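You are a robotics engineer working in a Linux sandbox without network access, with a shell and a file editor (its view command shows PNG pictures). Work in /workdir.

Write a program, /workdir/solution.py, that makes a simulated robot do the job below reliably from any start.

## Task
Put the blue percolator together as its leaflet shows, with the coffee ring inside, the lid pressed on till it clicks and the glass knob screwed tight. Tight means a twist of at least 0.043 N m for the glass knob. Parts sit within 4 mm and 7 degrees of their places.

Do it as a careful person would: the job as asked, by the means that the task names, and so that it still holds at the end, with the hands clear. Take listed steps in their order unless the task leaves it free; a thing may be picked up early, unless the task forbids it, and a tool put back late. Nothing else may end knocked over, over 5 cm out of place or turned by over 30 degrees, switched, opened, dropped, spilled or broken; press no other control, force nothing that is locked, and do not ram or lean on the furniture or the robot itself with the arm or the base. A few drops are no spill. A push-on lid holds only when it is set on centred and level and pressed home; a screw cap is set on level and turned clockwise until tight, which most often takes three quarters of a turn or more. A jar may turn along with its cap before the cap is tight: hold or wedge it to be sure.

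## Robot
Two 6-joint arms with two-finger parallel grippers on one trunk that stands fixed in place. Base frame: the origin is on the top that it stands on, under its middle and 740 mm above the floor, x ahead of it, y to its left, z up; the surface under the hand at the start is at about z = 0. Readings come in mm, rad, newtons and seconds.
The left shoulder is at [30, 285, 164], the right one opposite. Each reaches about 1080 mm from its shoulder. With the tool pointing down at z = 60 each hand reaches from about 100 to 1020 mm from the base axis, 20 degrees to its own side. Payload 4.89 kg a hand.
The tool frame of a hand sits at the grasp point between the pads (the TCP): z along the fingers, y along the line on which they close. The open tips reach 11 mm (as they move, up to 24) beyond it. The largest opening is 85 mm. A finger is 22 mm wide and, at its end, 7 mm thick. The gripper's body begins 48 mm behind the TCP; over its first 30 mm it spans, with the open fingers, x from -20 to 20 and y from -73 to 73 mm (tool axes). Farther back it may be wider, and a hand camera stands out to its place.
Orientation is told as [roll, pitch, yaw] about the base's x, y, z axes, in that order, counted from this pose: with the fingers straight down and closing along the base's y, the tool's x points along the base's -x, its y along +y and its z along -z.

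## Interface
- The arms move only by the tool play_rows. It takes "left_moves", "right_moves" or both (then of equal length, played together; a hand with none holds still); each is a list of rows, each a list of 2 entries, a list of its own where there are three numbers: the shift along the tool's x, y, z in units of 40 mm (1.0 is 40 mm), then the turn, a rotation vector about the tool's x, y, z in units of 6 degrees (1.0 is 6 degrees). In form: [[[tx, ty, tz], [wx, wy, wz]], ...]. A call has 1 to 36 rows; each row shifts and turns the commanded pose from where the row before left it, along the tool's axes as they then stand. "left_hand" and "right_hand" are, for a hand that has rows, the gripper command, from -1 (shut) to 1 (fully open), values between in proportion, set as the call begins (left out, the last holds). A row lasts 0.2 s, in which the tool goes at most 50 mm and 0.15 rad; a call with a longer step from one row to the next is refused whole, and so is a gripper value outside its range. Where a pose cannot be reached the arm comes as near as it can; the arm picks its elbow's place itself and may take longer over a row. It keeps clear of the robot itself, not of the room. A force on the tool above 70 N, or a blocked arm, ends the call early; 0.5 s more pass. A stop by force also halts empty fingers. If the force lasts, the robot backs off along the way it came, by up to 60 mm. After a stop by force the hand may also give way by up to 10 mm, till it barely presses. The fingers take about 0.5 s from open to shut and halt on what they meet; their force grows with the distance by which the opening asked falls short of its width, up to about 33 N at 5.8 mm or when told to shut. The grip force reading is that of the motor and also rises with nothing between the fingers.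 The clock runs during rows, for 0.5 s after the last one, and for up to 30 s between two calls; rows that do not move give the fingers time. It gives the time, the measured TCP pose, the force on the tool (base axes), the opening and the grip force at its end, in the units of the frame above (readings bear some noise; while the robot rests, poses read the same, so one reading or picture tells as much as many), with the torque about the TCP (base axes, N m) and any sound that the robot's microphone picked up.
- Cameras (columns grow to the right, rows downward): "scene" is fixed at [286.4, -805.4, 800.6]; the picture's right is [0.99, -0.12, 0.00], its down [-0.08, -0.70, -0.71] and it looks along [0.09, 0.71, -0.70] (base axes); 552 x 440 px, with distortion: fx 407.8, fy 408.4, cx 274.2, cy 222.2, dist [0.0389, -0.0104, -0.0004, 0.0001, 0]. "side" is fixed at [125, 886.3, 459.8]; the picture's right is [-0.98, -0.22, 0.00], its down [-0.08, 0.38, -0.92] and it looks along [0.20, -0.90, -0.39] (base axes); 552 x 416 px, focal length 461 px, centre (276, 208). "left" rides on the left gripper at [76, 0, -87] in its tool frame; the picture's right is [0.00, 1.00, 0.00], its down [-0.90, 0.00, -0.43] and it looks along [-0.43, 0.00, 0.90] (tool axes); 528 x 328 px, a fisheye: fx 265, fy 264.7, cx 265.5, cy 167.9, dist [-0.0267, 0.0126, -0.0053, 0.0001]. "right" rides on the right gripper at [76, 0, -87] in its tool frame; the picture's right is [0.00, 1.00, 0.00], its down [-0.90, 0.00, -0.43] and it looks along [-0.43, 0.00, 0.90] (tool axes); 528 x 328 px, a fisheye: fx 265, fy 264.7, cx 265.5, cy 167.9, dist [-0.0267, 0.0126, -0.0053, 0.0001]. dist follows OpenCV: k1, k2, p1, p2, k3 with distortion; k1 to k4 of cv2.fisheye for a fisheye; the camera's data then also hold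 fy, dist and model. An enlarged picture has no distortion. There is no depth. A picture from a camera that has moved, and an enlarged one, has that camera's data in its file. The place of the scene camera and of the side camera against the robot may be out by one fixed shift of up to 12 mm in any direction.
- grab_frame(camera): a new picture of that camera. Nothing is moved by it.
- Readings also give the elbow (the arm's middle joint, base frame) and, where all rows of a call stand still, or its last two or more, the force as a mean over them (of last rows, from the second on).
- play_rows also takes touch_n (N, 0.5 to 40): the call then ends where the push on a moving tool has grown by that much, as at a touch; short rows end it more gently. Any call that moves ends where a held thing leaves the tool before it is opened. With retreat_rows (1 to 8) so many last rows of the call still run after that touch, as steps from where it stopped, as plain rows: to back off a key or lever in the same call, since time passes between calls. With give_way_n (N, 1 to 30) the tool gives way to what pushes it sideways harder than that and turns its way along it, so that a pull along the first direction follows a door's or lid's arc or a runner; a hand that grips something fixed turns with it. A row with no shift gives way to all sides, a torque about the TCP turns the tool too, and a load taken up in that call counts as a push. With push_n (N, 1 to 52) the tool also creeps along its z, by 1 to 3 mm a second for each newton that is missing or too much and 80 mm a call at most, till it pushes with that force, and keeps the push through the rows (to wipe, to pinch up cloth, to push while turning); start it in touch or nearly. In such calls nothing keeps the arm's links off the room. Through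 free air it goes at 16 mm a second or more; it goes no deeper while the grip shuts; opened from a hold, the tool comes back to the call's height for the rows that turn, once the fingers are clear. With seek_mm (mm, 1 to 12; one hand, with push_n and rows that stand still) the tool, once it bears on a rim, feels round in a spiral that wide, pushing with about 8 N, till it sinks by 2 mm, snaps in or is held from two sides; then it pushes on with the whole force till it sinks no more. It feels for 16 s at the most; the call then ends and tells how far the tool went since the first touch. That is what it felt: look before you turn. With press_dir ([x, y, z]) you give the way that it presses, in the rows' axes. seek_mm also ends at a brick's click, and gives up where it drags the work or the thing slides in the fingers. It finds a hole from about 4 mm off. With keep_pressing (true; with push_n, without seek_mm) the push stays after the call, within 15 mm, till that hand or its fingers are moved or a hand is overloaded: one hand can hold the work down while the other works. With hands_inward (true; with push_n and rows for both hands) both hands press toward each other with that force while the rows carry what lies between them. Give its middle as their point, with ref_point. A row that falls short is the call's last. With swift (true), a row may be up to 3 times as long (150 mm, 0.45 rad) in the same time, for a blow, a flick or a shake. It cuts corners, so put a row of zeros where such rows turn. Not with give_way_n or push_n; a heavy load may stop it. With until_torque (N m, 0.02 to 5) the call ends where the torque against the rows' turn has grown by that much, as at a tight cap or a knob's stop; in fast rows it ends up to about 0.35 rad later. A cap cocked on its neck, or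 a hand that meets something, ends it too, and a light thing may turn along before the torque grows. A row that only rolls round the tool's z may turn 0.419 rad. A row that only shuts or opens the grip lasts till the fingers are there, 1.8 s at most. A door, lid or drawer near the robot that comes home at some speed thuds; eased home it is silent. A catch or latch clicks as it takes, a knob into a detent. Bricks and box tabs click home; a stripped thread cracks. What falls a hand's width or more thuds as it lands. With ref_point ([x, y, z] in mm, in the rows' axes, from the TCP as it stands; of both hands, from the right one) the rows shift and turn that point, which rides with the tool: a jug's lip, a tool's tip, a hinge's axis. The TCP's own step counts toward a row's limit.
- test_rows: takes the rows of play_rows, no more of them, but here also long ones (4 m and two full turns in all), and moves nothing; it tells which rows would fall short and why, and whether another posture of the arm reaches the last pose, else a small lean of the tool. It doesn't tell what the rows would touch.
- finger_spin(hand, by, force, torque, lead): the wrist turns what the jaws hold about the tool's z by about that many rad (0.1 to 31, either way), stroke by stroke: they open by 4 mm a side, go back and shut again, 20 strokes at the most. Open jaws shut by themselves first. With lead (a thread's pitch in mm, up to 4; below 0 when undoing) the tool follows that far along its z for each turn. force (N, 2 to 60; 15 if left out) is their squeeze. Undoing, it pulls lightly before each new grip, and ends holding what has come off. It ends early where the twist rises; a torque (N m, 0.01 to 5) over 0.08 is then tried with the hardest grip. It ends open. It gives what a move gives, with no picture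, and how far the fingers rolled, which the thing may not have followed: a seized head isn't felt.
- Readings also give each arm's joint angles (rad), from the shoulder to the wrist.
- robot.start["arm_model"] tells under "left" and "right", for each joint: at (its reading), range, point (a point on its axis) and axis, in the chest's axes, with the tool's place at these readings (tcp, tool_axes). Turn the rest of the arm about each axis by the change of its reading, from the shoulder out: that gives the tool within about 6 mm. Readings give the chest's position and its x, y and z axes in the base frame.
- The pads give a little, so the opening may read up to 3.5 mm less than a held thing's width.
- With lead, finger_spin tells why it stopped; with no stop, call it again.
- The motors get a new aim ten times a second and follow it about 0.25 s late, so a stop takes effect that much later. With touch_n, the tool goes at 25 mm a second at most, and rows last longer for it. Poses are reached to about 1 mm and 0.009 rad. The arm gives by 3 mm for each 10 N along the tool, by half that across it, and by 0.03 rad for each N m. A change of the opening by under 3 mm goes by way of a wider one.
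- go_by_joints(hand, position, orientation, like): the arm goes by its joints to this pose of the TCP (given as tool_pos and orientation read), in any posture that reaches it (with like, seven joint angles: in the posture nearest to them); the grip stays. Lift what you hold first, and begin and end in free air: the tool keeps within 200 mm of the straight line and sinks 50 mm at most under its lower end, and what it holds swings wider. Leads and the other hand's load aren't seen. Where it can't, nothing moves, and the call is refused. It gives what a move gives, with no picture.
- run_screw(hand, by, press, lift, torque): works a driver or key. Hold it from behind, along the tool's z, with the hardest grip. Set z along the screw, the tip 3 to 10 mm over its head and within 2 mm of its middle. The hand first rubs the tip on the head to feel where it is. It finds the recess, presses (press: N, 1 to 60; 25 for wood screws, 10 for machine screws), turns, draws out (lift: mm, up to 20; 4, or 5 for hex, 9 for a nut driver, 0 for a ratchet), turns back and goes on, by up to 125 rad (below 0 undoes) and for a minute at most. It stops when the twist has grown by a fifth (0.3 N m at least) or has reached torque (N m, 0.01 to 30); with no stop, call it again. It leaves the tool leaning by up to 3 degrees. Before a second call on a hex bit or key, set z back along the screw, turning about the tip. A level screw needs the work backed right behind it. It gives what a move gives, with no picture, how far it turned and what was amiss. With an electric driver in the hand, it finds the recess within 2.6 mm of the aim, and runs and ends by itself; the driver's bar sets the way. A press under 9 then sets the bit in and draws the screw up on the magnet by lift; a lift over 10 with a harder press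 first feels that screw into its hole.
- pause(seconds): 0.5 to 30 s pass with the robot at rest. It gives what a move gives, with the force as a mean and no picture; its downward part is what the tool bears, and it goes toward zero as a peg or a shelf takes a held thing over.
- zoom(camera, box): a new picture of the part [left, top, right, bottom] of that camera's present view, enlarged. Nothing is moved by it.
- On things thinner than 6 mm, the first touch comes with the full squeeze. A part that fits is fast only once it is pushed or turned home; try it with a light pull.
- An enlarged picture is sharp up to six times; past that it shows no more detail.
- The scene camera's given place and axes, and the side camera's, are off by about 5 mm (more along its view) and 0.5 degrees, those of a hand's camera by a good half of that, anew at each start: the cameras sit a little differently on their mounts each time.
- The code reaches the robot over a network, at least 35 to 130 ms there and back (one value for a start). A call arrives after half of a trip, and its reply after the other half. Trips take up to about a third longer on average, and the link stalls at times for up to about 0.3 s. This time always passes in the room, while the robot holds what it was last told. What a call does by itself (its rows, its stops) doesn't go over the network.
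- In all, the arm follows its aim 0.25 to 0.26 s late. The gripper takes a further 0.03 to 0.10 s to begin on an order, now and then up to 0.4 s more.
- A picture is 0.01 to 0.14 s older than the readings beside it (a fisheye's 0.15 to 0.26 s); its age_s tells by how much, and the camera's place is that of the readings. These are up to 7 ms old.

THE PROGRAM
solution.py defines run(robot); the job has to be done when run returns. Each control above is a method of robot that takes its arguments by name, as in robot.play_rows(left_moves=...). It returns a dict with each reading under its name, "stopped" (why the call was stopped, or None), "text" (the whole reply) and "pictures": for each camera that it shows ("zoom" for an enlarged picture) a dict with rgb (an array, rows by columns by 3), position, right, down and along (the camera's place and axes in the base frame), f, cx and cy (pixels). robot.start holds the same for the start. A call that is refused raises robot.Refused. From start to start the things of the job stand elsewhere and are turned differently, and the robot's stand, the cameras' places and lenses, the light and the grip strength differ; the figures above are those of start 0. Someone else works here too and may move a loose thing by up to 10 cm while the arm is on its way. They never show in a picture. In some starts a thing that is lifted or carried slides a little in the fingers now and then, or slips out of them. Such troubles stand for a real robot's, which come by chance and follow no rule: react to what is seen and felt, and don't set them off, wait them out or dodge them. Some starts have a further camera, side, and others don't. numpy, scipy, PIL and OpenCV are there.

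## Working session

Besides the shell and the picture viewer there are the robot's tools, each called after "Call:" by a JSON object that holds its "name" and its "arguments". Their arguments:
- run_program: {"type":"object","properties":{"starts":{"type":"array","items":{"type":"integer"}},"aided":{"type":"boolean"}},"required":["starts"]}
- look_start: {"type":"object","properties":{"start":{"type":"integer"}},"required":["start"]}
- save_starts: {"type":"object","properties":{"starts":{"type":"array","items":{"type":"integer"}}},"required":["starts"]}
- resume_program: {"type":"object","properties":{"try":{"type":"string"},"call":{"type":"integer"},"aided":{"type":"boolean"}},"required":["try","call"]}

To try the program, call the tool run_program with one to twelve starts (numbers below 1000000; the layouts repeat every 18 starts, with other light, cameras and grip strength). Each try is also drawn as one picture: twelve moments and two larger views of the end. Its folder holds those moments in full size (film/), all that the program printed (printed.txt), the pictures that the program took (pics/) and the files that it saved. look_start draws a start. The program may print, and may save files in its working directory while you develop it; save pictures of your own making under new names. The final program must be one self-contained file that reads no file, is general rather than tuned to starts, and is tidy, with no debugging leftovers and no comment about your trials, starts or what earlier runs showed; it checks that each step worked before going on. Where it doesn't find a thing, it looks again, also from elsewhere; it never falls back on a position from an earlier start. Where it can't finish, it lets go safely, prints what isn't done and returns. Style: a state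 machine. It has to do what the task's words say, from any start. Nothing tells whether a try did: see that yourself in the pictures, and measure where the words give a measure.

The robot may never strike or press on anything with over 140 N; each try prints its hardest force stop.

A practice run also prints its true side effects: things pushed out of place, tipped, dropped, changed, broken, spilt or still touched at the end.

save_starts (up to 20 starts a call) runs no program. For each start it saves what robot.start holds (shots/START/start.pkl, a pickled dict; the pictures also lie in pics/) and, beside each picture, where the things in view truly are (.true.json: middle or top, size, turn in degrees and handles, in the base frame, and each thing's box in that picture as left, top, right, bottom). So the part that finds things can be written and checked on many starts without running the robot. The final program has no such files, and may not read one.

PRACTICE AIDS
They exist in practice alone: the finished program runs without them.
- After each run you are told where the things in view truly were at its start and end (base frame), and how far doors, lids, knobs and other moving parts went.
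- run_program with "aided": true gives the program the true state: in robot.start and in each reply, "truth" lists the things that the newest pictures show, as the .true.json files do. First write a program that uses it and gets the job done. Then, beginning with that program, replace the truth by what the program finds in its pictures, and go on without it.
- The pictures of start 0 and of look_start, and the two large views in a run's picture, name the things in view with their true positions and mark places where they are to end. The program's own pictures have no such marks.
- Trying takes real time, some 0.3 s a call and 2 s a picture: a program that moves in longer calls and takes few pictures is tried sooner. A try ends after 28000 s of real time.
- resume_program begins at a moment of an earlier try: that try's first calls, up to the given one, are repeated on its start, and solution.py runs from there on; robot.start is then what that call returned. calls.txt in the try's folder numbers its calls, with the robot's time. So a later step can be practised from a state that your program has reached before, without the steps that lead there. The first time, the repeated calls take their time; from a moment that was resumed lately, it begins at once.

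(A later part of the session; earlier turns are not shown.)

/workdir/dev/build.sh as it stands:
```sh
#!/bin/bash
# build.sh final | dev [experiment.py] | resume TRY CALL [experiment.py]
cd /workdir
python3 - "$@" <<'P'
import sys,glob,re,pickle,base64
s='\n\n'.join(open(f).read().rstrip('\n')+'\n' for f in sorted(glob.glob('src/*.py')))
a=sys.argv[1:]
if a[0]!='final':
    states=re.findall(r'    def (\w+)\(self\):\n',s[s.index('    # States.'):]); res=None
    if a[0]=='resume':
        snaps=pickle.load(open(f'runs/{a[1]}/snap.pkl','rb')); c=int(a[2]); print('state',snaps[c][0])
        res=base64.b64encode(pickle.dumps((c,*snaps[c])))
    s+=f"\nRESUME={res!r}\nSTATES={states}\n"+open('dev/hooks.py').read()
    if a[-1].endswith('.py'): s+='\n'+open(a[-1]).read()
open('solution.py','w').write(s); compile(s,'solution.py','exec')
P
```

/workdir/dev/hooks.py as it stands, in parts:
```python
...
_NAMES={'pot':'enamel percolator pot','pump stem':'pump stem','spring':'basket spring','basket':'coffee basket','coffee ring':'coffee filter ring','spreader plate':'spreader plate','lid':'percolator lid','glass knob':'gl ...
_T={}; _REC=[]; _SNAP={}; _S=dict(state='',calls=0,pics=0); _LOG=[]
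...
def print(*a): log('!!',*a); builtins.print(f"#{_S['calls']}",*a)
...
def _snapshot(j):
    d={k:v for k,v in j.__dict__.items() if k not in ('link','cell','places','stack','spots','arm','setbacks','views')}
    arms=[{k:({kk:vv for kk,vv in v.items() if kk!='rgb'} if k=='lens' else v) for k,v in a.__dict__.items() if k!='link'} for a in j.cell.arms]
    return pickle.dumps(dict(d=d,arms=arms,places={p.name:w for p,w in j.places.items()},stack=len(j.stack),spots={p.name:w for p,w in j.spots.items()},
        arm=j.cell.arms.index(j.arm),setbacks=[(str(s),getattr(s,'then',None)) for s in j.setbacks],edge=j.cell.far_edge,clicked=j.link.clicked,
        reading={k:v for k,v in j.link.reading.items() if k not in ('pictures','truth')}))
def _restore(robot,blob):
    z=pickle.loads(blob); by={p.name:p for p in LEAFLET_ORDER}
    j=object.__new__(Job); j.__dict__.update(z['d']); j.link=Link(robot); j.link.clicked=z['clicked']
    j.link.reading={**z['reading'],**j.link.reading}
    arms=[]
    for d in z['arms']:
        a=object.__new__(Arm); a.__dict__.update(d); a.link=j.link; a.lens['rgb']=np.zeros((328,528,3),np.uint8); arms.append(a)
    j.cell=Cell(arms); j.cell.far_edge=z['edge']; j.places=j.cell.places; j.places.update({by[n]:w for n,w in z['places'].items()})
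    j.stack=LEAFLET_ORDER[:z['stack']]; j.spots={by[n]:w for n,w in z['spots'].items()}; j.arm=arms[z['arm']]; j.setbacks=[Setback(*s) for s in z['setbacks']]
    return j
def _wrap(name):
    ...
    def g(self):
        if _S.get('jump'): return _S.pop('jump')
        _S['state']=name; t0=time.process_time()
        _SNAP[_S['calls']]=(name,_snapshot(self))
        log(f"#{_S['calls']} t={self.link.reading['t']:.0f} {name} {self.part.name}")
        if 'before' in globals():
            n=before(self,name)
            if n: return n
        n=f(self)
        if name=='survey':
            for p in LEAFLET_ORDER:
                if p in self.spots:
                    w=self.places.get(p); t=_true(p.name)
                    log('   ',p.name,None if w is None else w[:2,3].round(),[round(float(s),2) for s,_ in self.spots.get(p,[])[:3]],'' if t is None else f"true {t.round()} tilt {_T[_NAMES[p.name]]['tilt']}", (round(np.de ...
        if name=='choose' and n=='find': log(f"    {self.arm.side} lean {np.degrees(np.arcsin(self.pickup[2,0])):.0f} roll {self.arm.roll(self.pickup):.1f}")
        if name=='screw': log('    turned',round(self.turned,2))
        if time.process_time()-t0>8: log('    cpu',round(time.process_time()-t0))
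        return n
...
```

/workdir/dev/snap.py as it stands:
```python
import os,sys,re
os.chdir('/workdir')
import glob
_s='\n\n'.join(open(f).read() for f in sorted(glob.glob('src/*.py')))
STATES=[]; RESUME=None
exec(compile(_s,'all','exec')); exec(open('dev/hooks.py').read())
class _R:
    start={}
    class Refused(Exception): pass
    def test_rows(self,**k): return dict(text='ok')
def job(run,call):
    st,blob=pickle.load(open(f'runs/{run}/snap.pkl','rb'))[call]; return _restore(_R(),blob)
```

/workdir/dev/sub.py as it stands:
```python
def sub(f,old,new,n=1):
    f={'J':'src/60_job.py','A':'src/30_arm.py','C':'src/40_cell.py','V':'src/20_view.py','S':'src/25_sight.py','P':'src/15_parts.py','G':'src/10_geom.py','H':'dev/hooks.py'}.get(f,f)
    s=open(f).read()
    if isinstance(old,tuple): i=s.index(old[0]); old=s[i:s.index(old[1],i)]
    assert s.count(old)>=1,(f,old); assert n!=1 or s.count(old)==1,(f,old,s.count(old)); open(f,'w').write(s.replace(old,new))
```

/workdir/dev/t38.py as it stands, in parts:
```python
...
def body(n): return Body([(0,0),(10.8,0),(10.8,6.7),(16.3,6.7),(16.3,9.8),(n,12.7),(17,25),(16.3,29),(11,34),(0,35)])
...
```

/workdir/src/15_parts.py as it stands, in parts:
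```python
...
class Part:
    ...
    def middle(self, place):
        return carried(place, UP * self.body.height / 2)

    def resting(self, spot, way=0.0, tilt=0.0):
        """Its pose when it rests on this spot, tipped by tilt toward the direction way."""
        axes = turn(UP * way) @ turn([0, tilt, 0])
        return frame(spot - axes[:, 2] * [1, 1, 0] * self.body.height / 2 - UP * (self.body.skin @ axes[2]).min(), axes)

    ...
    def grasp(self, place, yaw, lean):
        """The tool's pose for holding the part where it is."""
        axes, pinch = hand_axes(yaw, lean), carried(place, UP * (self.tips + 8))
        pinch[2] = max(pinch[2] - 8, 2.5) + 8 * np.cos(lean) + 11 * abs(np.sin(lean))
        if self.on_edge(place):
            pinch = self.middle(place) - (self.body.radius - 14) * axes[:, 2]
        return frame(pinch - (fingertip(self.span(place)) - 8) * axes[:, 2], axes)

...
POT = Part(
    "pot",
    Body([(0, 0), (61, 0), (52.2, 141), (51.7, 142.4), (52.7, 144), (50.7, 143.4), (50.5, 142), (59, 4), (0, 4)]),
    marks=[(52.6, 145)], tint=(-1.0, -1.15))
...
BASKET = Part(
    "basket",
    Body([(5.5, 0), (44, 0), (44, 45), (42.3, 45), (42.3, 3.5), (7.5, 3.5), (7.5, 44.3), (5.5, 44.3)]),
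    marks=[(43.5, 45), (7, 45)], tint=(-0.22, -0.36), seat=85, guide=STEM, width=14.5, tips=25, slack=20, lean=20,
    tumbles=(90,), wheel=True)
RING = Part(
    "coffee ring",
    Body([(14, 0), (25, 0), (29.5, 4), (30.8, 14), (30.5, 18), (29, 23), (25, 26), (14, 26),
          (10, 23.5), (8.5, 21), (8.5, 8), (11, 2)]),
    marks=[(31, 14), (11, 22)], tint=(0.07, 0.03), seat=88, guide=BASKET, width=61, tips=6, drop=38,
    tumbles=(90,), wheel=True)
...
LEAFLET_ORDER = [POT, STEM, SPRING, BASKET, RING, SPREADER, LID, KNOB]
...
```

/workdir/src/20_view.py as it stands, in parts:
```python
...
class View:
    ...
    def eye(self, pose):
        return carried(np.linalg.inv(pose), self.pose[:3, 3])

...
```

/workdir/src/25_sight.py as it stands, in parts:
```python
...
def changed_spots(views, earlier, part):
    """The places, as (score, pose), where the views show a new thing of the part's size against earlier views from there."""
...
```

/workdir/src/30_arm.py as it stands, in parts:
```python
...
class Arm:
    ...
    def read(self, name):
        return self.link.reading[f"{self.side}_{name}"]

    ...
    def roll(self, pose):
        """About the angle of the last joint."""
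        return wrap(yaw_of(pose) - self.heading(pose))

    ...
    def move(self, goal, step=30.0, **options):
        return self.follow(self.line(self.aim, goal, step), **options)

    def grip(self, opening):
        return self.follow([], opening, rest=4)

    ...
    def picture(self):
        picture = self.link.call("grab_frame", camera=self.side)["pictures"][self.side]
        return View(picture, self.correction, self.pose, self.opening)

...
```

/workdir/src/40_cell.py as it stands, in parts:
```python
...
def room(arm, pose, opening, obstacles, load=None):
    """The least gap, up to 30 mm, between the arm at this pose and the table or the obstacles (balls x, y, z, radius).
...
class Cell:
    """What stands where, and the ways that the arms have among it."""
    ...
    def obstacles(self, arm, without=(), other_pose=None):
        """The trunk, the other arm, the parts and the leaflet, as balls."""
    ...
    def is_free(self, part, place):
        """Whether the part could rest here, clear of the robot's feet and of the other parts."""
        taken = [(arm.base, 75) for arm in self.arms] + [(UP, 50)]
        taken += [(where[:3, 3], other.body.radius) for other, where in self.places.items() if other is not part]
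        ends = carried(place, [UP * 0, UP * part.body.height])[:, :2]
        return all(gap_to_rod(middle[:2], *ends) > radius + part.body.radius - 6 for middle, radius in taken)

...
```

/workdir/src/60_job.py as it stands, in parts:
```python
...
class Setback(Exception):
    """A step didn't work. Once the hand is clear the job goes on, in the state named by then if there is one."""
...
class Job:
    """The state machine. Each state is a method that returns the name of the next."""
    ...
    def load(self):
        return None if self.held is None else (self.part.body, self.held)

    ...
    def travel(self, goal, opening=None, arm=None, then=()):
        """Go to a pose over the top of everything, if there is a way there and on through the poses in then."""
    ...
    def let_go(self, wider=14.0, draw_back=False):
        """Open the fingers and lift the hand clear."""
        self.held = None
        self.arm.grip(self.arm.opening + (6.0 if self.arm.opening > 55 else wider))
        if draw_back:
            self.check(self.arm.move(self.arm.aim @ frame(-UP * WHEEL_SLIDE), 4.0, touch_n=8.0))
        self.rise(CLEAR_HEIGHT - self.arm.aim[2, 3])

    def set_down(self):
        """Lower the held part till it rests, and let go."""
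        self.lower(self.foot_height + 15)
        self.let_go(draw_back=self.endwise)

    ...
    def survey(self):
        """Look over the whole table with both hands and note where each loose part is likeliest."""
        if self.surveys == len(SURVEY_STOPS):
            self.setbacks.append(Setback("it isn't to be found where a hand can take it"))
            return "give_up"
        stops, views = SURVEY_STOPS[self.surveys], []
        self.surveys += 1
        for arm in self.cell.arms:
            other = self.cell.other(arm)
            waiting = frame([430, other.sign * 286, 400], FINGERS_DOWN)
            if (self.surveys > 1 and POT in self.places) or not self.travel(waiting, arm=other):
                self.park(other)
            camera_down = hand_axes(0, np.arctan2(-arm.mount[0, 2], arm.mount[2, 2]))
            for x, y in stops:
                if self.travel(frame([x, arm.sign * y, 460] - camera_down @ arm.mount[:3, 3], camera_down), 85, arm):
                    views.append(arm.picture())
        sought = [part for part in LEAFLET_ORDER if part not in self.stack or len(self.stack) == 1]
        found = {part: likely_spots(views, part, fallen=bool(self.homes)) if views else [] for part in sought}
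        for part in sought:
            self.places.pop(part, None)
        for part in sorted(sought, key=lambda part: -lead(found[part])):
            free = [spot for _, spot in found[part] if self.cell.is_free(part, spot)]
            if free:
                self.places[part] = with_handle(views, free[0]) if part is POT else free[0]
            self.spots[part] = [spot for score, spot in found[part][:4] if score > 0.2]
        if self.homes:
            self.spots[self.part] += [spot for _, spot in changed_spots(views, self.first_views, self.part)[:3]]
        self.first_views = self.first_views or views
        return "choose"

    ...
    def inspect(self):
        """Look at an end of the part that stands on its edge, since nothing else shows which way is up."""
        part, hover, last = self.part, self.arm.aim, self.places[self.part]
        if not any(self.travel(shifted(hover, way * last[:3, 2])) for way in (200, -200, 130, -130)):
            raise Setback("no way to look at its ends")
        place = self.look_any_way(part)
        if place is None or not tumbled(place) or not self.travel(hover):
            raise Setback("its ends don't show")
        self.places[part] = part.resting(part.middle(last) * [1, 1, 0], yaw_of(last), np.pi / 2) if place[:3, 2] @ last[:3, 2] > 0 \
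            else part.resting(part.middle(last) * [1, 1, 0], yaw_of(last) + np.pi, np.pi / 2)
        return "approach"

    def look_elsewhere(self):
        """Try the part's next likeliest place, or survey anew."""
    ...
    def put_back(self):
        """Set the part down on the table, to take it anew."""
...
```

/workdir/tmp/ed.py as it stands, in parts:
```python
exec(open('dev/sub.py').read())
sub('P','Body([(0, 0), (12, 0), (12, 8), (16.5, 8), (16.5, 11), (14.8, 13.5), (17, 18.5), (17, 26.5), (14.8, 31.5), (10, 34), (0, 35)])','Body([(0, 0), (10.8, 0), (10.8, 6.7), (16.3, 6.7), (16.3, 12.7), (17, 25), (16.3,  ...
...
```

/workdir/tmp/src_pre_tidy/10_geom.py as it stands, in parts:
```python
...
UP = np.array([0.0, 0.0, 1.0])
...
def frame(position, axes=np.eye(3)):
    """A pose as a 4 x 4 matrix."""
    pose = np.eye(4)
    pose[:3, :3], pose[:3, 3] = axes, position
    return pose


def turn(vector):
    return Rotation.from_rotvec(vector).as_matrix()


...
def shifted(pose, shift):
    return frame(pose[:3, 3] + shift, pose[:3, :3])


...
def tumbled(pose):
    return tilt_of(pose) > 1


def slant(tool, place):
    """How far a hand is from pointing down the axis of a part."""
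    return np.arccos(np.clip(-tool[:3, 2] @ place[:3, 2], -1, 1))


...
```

```bash
cd /workdir && python3 - <<'E'
exec(open('dev/sub.py').read())
sub('J',('        self.places[part] = part.resting(part.middle(last)','        return "approach"\n\n    def look_elsewhere'),'''        if place[:3, 2] @ last[:3, 2] < 0:
            self.places[part] = last @ frame(UP * part.body.height, turn([np.pi, 0, 0]))
''')
sub('J','''            self.spots[self.part] += [spot for _, spot in changed_spots(views, self.first_views, self.part)[:3]]
''','''            changes = changed_spots(views, self.first_views, self.part)
            self.spots[self.part] += [spot for _, spot in changes if self.cell.is_free(self.part, spot)][:3]
''')
sub('H',"'setbacks','views')","'setbacks','first_views')")
sub('H',"j.__dict__.update(z['d']);","j.__dict__.update(z['d']); j.first_views=[];")
sub('H',"[round(float(s),2) for s,_ in self.spots.get(p,[])[:3]]","[s[:2,3].round().tolist() for s in self.spots[p]] if p is self.part else len(self.spots[p])")
sub('H',"if p in self.spots:","if p in self.spots and (p not in self.stack or len(self.stack)==1):")
E
cat > dev/e_wheel2.py <<'E'
# lay the basket / ring on its edge, let the program recover; stem and spring stay on the table
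_todo=[BASKET,BASKET,RING]
_survey=Job.survey
def _sv(j):
    keep=list(LEAFLET_ORDER); cur=j.part; LEAFLET_ORDER[:]=[POT,cur]+[p for p in _ALL if p not in (POT,cur)]
    try: return _survey(j)
    finally: LEAFLET_ORDER[:]=keep
Job.survey=_sv
_grasps=Cell.grasps
def _gr(c,part,place,arm):
    if tumbled(place): return _grasps(c,part,place,arm)
    g=list(islice(_grasps(c,part,place,arm),400)); 
    return iter([x for x in g if slant(x[1],place)>0.3]+g) if _S.get('lean') else iter(g)
Cell.grasps=_gr
def before(j,state):
    if state=='choose' and not _S.get('began'):
        _S['began']=1; LEAFLET_ORDER[:]=[POT,_todo[0]]; _S['n']=0; _S['lean']=1
    if state=='give_up':
        print('GIVE UP',j.part.name,j.setbacks[-1],_T[_NAMES[j.part.name]]['centre'],_T[_NAMES[j.part.name]]['tilt'])
        if j.held is not None: j.set_down()
        _todo[:]=[p for p in _todo if p is not j.part]
        if not _todo: return 'end'
        LEAFLET_ORDER[:]=[POT,_todo[0]]; j.setbacks=[]; j.homes=[]; j.surveys=0; _S['n']=0; return 'choose'
    if state=='carry':
        arm,part=j.arm,j.part; rng=np.random.default_rng(int(j.link.reading['t']*10))
        arm.picture(); t=_T[_NAMES[part.name]]
        if _S['n']: print('  holds',part.name,'true tilt',t['tilt'],'after',len(j.setbacks),'setbacks')
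        j.setbacks=[]
        if not _todo or _todo[0] is not part:
            j.put_back(); _S['n']=0
            if not _todo: return 'end'
            LEAFLET_ORDER[:]=[POT,_todo[0]]; j.homes=[]; return 'choose'
        _todo.pop(0); _S['n']+=1; ob=j.cell.obstacles(arm); ok=False
        for _ in range(1500):
            spot=np.array([rng.uniform(180,480),rng.uniform(-380,380),0])
            place=shifted(part.resting(spot,rng.uniform(0,6.3),np.radians(84)*rng.choice([-1,1])),UP*3); pose=place@np.linalg.inv(j.held)
            if j.cell.is_free(part,place) and abs(arm.roll(pose))<2.5 and room(arm,pose,part.width+16,ob)>8 and room(arm,shifted(pose,place[:3,2]*50),part.width+16,ob)>8 and j.travel(pose): ok=True; break
        if not ok: print('no way to tip'); return 'put_back'
        j.held=None; arm.grip(part.width+16); arm.move(shifted(arm.aim,place[:3,2]*50),10,rest=5); j.let_go(); arm.picture(); t=_T[_NAMES[part.name]]
        print(part.name,'tipped',spot[:2].round(),'->',t['centre'],'tilt',t['tilt'],'' if _NAMES[part.name] in _S['fresh'] else 'STALE')
        j.setbacks.append(Setback('slip')); return 'choose'
E
dev/build.sh dev dev/e_wheel2.py
```

```text
(no output)
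```

Call:
{"name": "run_program", "arguments": {"starts": [72,74,75,78], "aided": true}}

```text
start 72: the program ran to its end; ended at 330 s after 140 calls; force stops 0; side effects: none; picture: runs/046_start72/film.png
truly, at the start (base frame, mm): enamel percolator pot middle [411.0, -202.0, 73.0], turned -178.0 degrees; pump stem middle [212.0, 64.0, 80.0], turned 154.0 degrees; basket spring middle [320.0, 429.0, 8.0], turned 142.0 degrees; coffee basket middle [353.0, -59.0, 23.0], turned -22.0 degrees; coffee filter ring middle [403.0, 212.0, 13.0], turned -110.0 degrees; spreader plate middle [216.0, -85.0, 9.0], turned 114.0 degrees; percolator lid middle [353.0, -435.0, 18.0], turned -64.0 degrees; glass knob middle [117.0, -252.0, 18.0], turned -83.0 degrees; percolator leaflet middle [633.0, 45.0, 133.0], turned -92.0 degrees
truly, at the end (base frame, mm): enamel percolator pot middle [411.0, -202.0, 73.0], turned -178.0 degrees; pump stem middle [212.0, 64.0, 80.0], turned 154.0 degrees; basket spring middle [320.0, 429.0, 8.0], turned 142.0 degrees; coffee basket middle [350.0, -58.0, 23.0], turned -16.0 degrees; coffee filter ring middle [404.0, 212.0, 13.0], turned -114.0 degrees; spreader plate middle [216.0, -85.0, 9.0], turned 114.0 degrees; percolator lid middle [353.0, -435.0, 18.0], turned -64.0 degrees; glass knob middle [117.0, -252.0, 18.0], turned -83.0 degrees; percolator leaflet middle [633.0, 45.0, 133.0], turned -92.0 degrees; short log middle [308.0, -850.0, 10.0], turned -91.0 degrees; short log middle [252.0, -850.0, 10.0], turned -89.0 degrees; short log middle [196.0, -850.0, 10.0], turned -92.0 degrees; long log middle [308.0, -1000.0, 10.0], turned -91.0 degrees; long log middle [252.0, -1000.0, 10.0], turned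 -89.0 degrees; short log middle [140.0, -850.0, 10.0], turned -88.0 degrees
#59 no way to tip
#80   holds basket true tilt 0 after 0 setbacks
#80 no way to tip
#97   holds basket true tilt 0 after 0 setbacks
#115 no way to tip
#135   holds coffee ring true tilt 1 after 0 setbacks
sounds  calls 140 pics 28 real 493

start 74: the program ran to its end; ended at 327 s after 153 calls; force stops 0; side effects: none; picture: runs/046_start74/film.png
truly, at the start (base frame, mm): enamel percolator pot middle [271.0, -50.0, 73.0], turned 162.0 degrees; pump stem middle [247.0, 361.0, 80.0], turned -48.0 degrees; basket spring middle [201.0, 181.0, 8.0], turned -125.0 degrees; coffee basket middle [387.0, 326.0, 23.0], turned 77.0 degrees; coffee filter ring middle [382.0, 151.0, 13.0], turned 12.0 degrees; spreader plate middle [228.0, -311.0, 9.0], turned 111.0 degrees; percolator lid middle [323.0, -491.0, 18.0], turned 167.0 degrees; glass knob middle [431.0, -86.0, 18.0], turned -20.0 degrees; percolator leaflet middle [630.0, 30.0, 133.0], turned -94.0 degrees
truly, at the end (base frame, mm): enamel percolator pot middle [271.0, -50.0, 73.0], turned 162.0 degrees; pump stem middle [247.0, 361.0, 80.0], turned -48.0 degrees; basket spring middle [201.0, 181.0, 8.0], turned -125.0 degrees; coffee basket middle [386.0, 325.0, 23.0], turned 70.0 degrees; coffee filter ring middle [383.0, 154.0, 13.0], turned 11.0 degrees; spreader plate middle [228.0, -311.0, 9.0], turned 111.0 degrees; percolator lid middle [323.0, -491.0, 18.0], turned 167.0 degrees; glass knob middle [431.0, -86.0, 18.0], turned -20.0 degrees; percolator leaflet middle [630.0, 30.0, 133.0], turned -94.0 degrees; short log middle [308.0, -850.0, 10.0], turned -91.0 degrees; short log middle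 [252.0, -850.0, 10.0], turned -89.0 degrees; short log middle [196.0, -850.0, 10.0], turned -92.0 degrees; long log middle [308.0, -1000.0, 10.0], turned -91.0 degrees; long log middle [252.0, -1000.0, 10.0], turned -89.0 degrees
#60 no way to tip
#83   holds basket true tilt 0 after 0 setbacks
#83 no way to tip
#104   holds basket true tilt 0 after 0 setbacks
#127 no way to tip
#148   holds coffee ring true tilt 0 after 0 setbacks
sounds  calls 153 pics 28 real 494

start 75: the program ran to its end; ended at 457 s after 199 calls; force stops 0; side effects: none; picture: runs/046_start75/film.png
truly, at the start (base frame, mm): enamel percolator pot middle [257.0, -40.0, 73.0], turned -88.0 degrees; pump stem middle [474.0, 356.0, 80.0], turned -22.0 degrees; basket spring middle [244.0, 89.0, 8.0], turned -62.0 degrees; coffee basket middle [422.0, 170.0, 23.0], turned -31.0 degrees; coffee filter ring middle [72.0, 216.0, 13.0], turned 100.0 degrees; spreader plate middle [410.0, -277.0, 9.0], turned -107.0 degrees; percolator lid middle [194.0, -249.0, 18.0], turned -90.0 degrees; glass knob middle [360.0, -134.0, 18.0], turned -79.0 degrees; percolator leaflet middle [640.0, -18.0, 133.0], turned -89.0 degrees
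truly, at the end (base frame, mm): enamel percolator pot middle [257.0, -40.0, 73.0], turned -88.0 degrees; pump stem middle [474.0, 356.0, 80.0], turned -22.0 degrees; basket spring middle [244.0, 89.0, 8.0], turned -62.0 degrees; coffee basket middle [452.0, 230.0, 23.0], turned -47.0 degrees; coffee filter ring middle [72.0, 219.0, 13.0], turned 104.0 degrees; spreader plate middle [410.0, -277.0, 9.0], turned -107.0 degrees; percolator lid middle [194.0, -249.0, 18.0], turned -90.0 degrees; glass knob middle [360.0, -134.0, 18.0], turned -79.0 degrees; short log middle [308.0, -850.0, 10.0], turned -91.0 degrees; short log middle [252.0, -850.0, 10.0], turned -89.0 degrees; short log middle [196.0, -850.0, 10.0], turned -92.0 degrees; long log middle [308.0, -1000.0, 10.0], turned -91.0 degrees; long log middle [252.0, -1000.0, 10.0], turned -89.0 degrees; short log middle [140.0, -850.0, 10.0], turned -88.0 degrees
#49 basket, approach: it isn't where it was
#69 no way to tip
#88   holds basket true tilt 0 after 0 setbacks
#88 no way to tip
#111   holds basket true tilt 0 after 0 setbacks
#113 basket, carry: it slipped out of the fingers
#155   holds basket true tilt 0 after 1 setbacks
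#175 no way to tip
#194   holds coffee ring true tilt 0 after 0 setbacks
sounds  calls 199 pics 42 real 677

start 78: the program ran to its end; ended at 321 s after 149 calls; force stops 0; side effects: none; picture: runs/046_start78/film.png
truly, at the start (base frame, mm): enamel percolator pot middle [200.0, -130.0, 73.0], turned 6.0 degrees; pump stem middle [323.0, 170.0, 80.0], turned -87.0 degrees; basket spring middle [195.0, 199.0, 8.0], turned 25.0 degrees; coffee basket middle [450.0, 130.0, 23.0], turned -162.0 degrees; coffee filter ring middle [356.0, 279.0, 13.0], turned -170.0 degrees; spreader plate middle [179.0, 98.0, 9.0], turned 65.0 degrees; percolator lid middle [455.0, -248.0, 18.0], turned -53.0 degrees; glass knob middle [325.0, 38.0, 18.0], turned -65.0 degrees; percolator leaflet middle [649.0, 75.0, 133.0], turned -90.0 degrees
truly, at the end (base frame, mm): enamel percolator pot middle [200.0, -130.0, 73.0], turned 6.0 degrees; pump stem middle [323.0, 170.0, 80.0], turned -87.0 degrees; basket spring middle [195.0, 199.0, 8.0], turned 25.0 degrees; coffee basket middle [449.0, 128.0, 23.0], turned -165.0 degrees; coffee filter ring middle [357.0, 279.0, 13.0], turned -169.0 degrees; spreader plate middle [179.0, 98.0, 9.0], turned 65.0 degrees; percolator lid middle [455.0, -248.0, 18.0], turned -53.0 degrees; glass knob middle [325.0, 38.0, 18.0], turned -65.0 degrees; percolator leaflet middle [649.0, 75.0, 133.0], turned -90.0 degrees; short log middle [308.0, -750.0, 10.0], turned -91.0 degrees; long log middle [308.0, -900.0, 10.0], turned -91.0 degrees; short log middle [252.0, -750.0, 10.0], turned -89.0 degrees; long log middle [252.0, -900.0, 10.0], turned -89.0 degrees; short log middle [196.0, -750.0, 10.0], turned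 -92.0 degrees; long log middle [196.0, -900.0, 10.0], turned -92.0 degrees
#56 no way to tip
#75   holds basket true tilt 0 after 0 setbacks
#75 no way to tip
#97   holds basket true tilt 0 after 0 setbacks
#120 no way to tip
#144   holds coffee ring true tilt 0 after 0 setbacks
sounds  calls 149 pics 28 real 462
```

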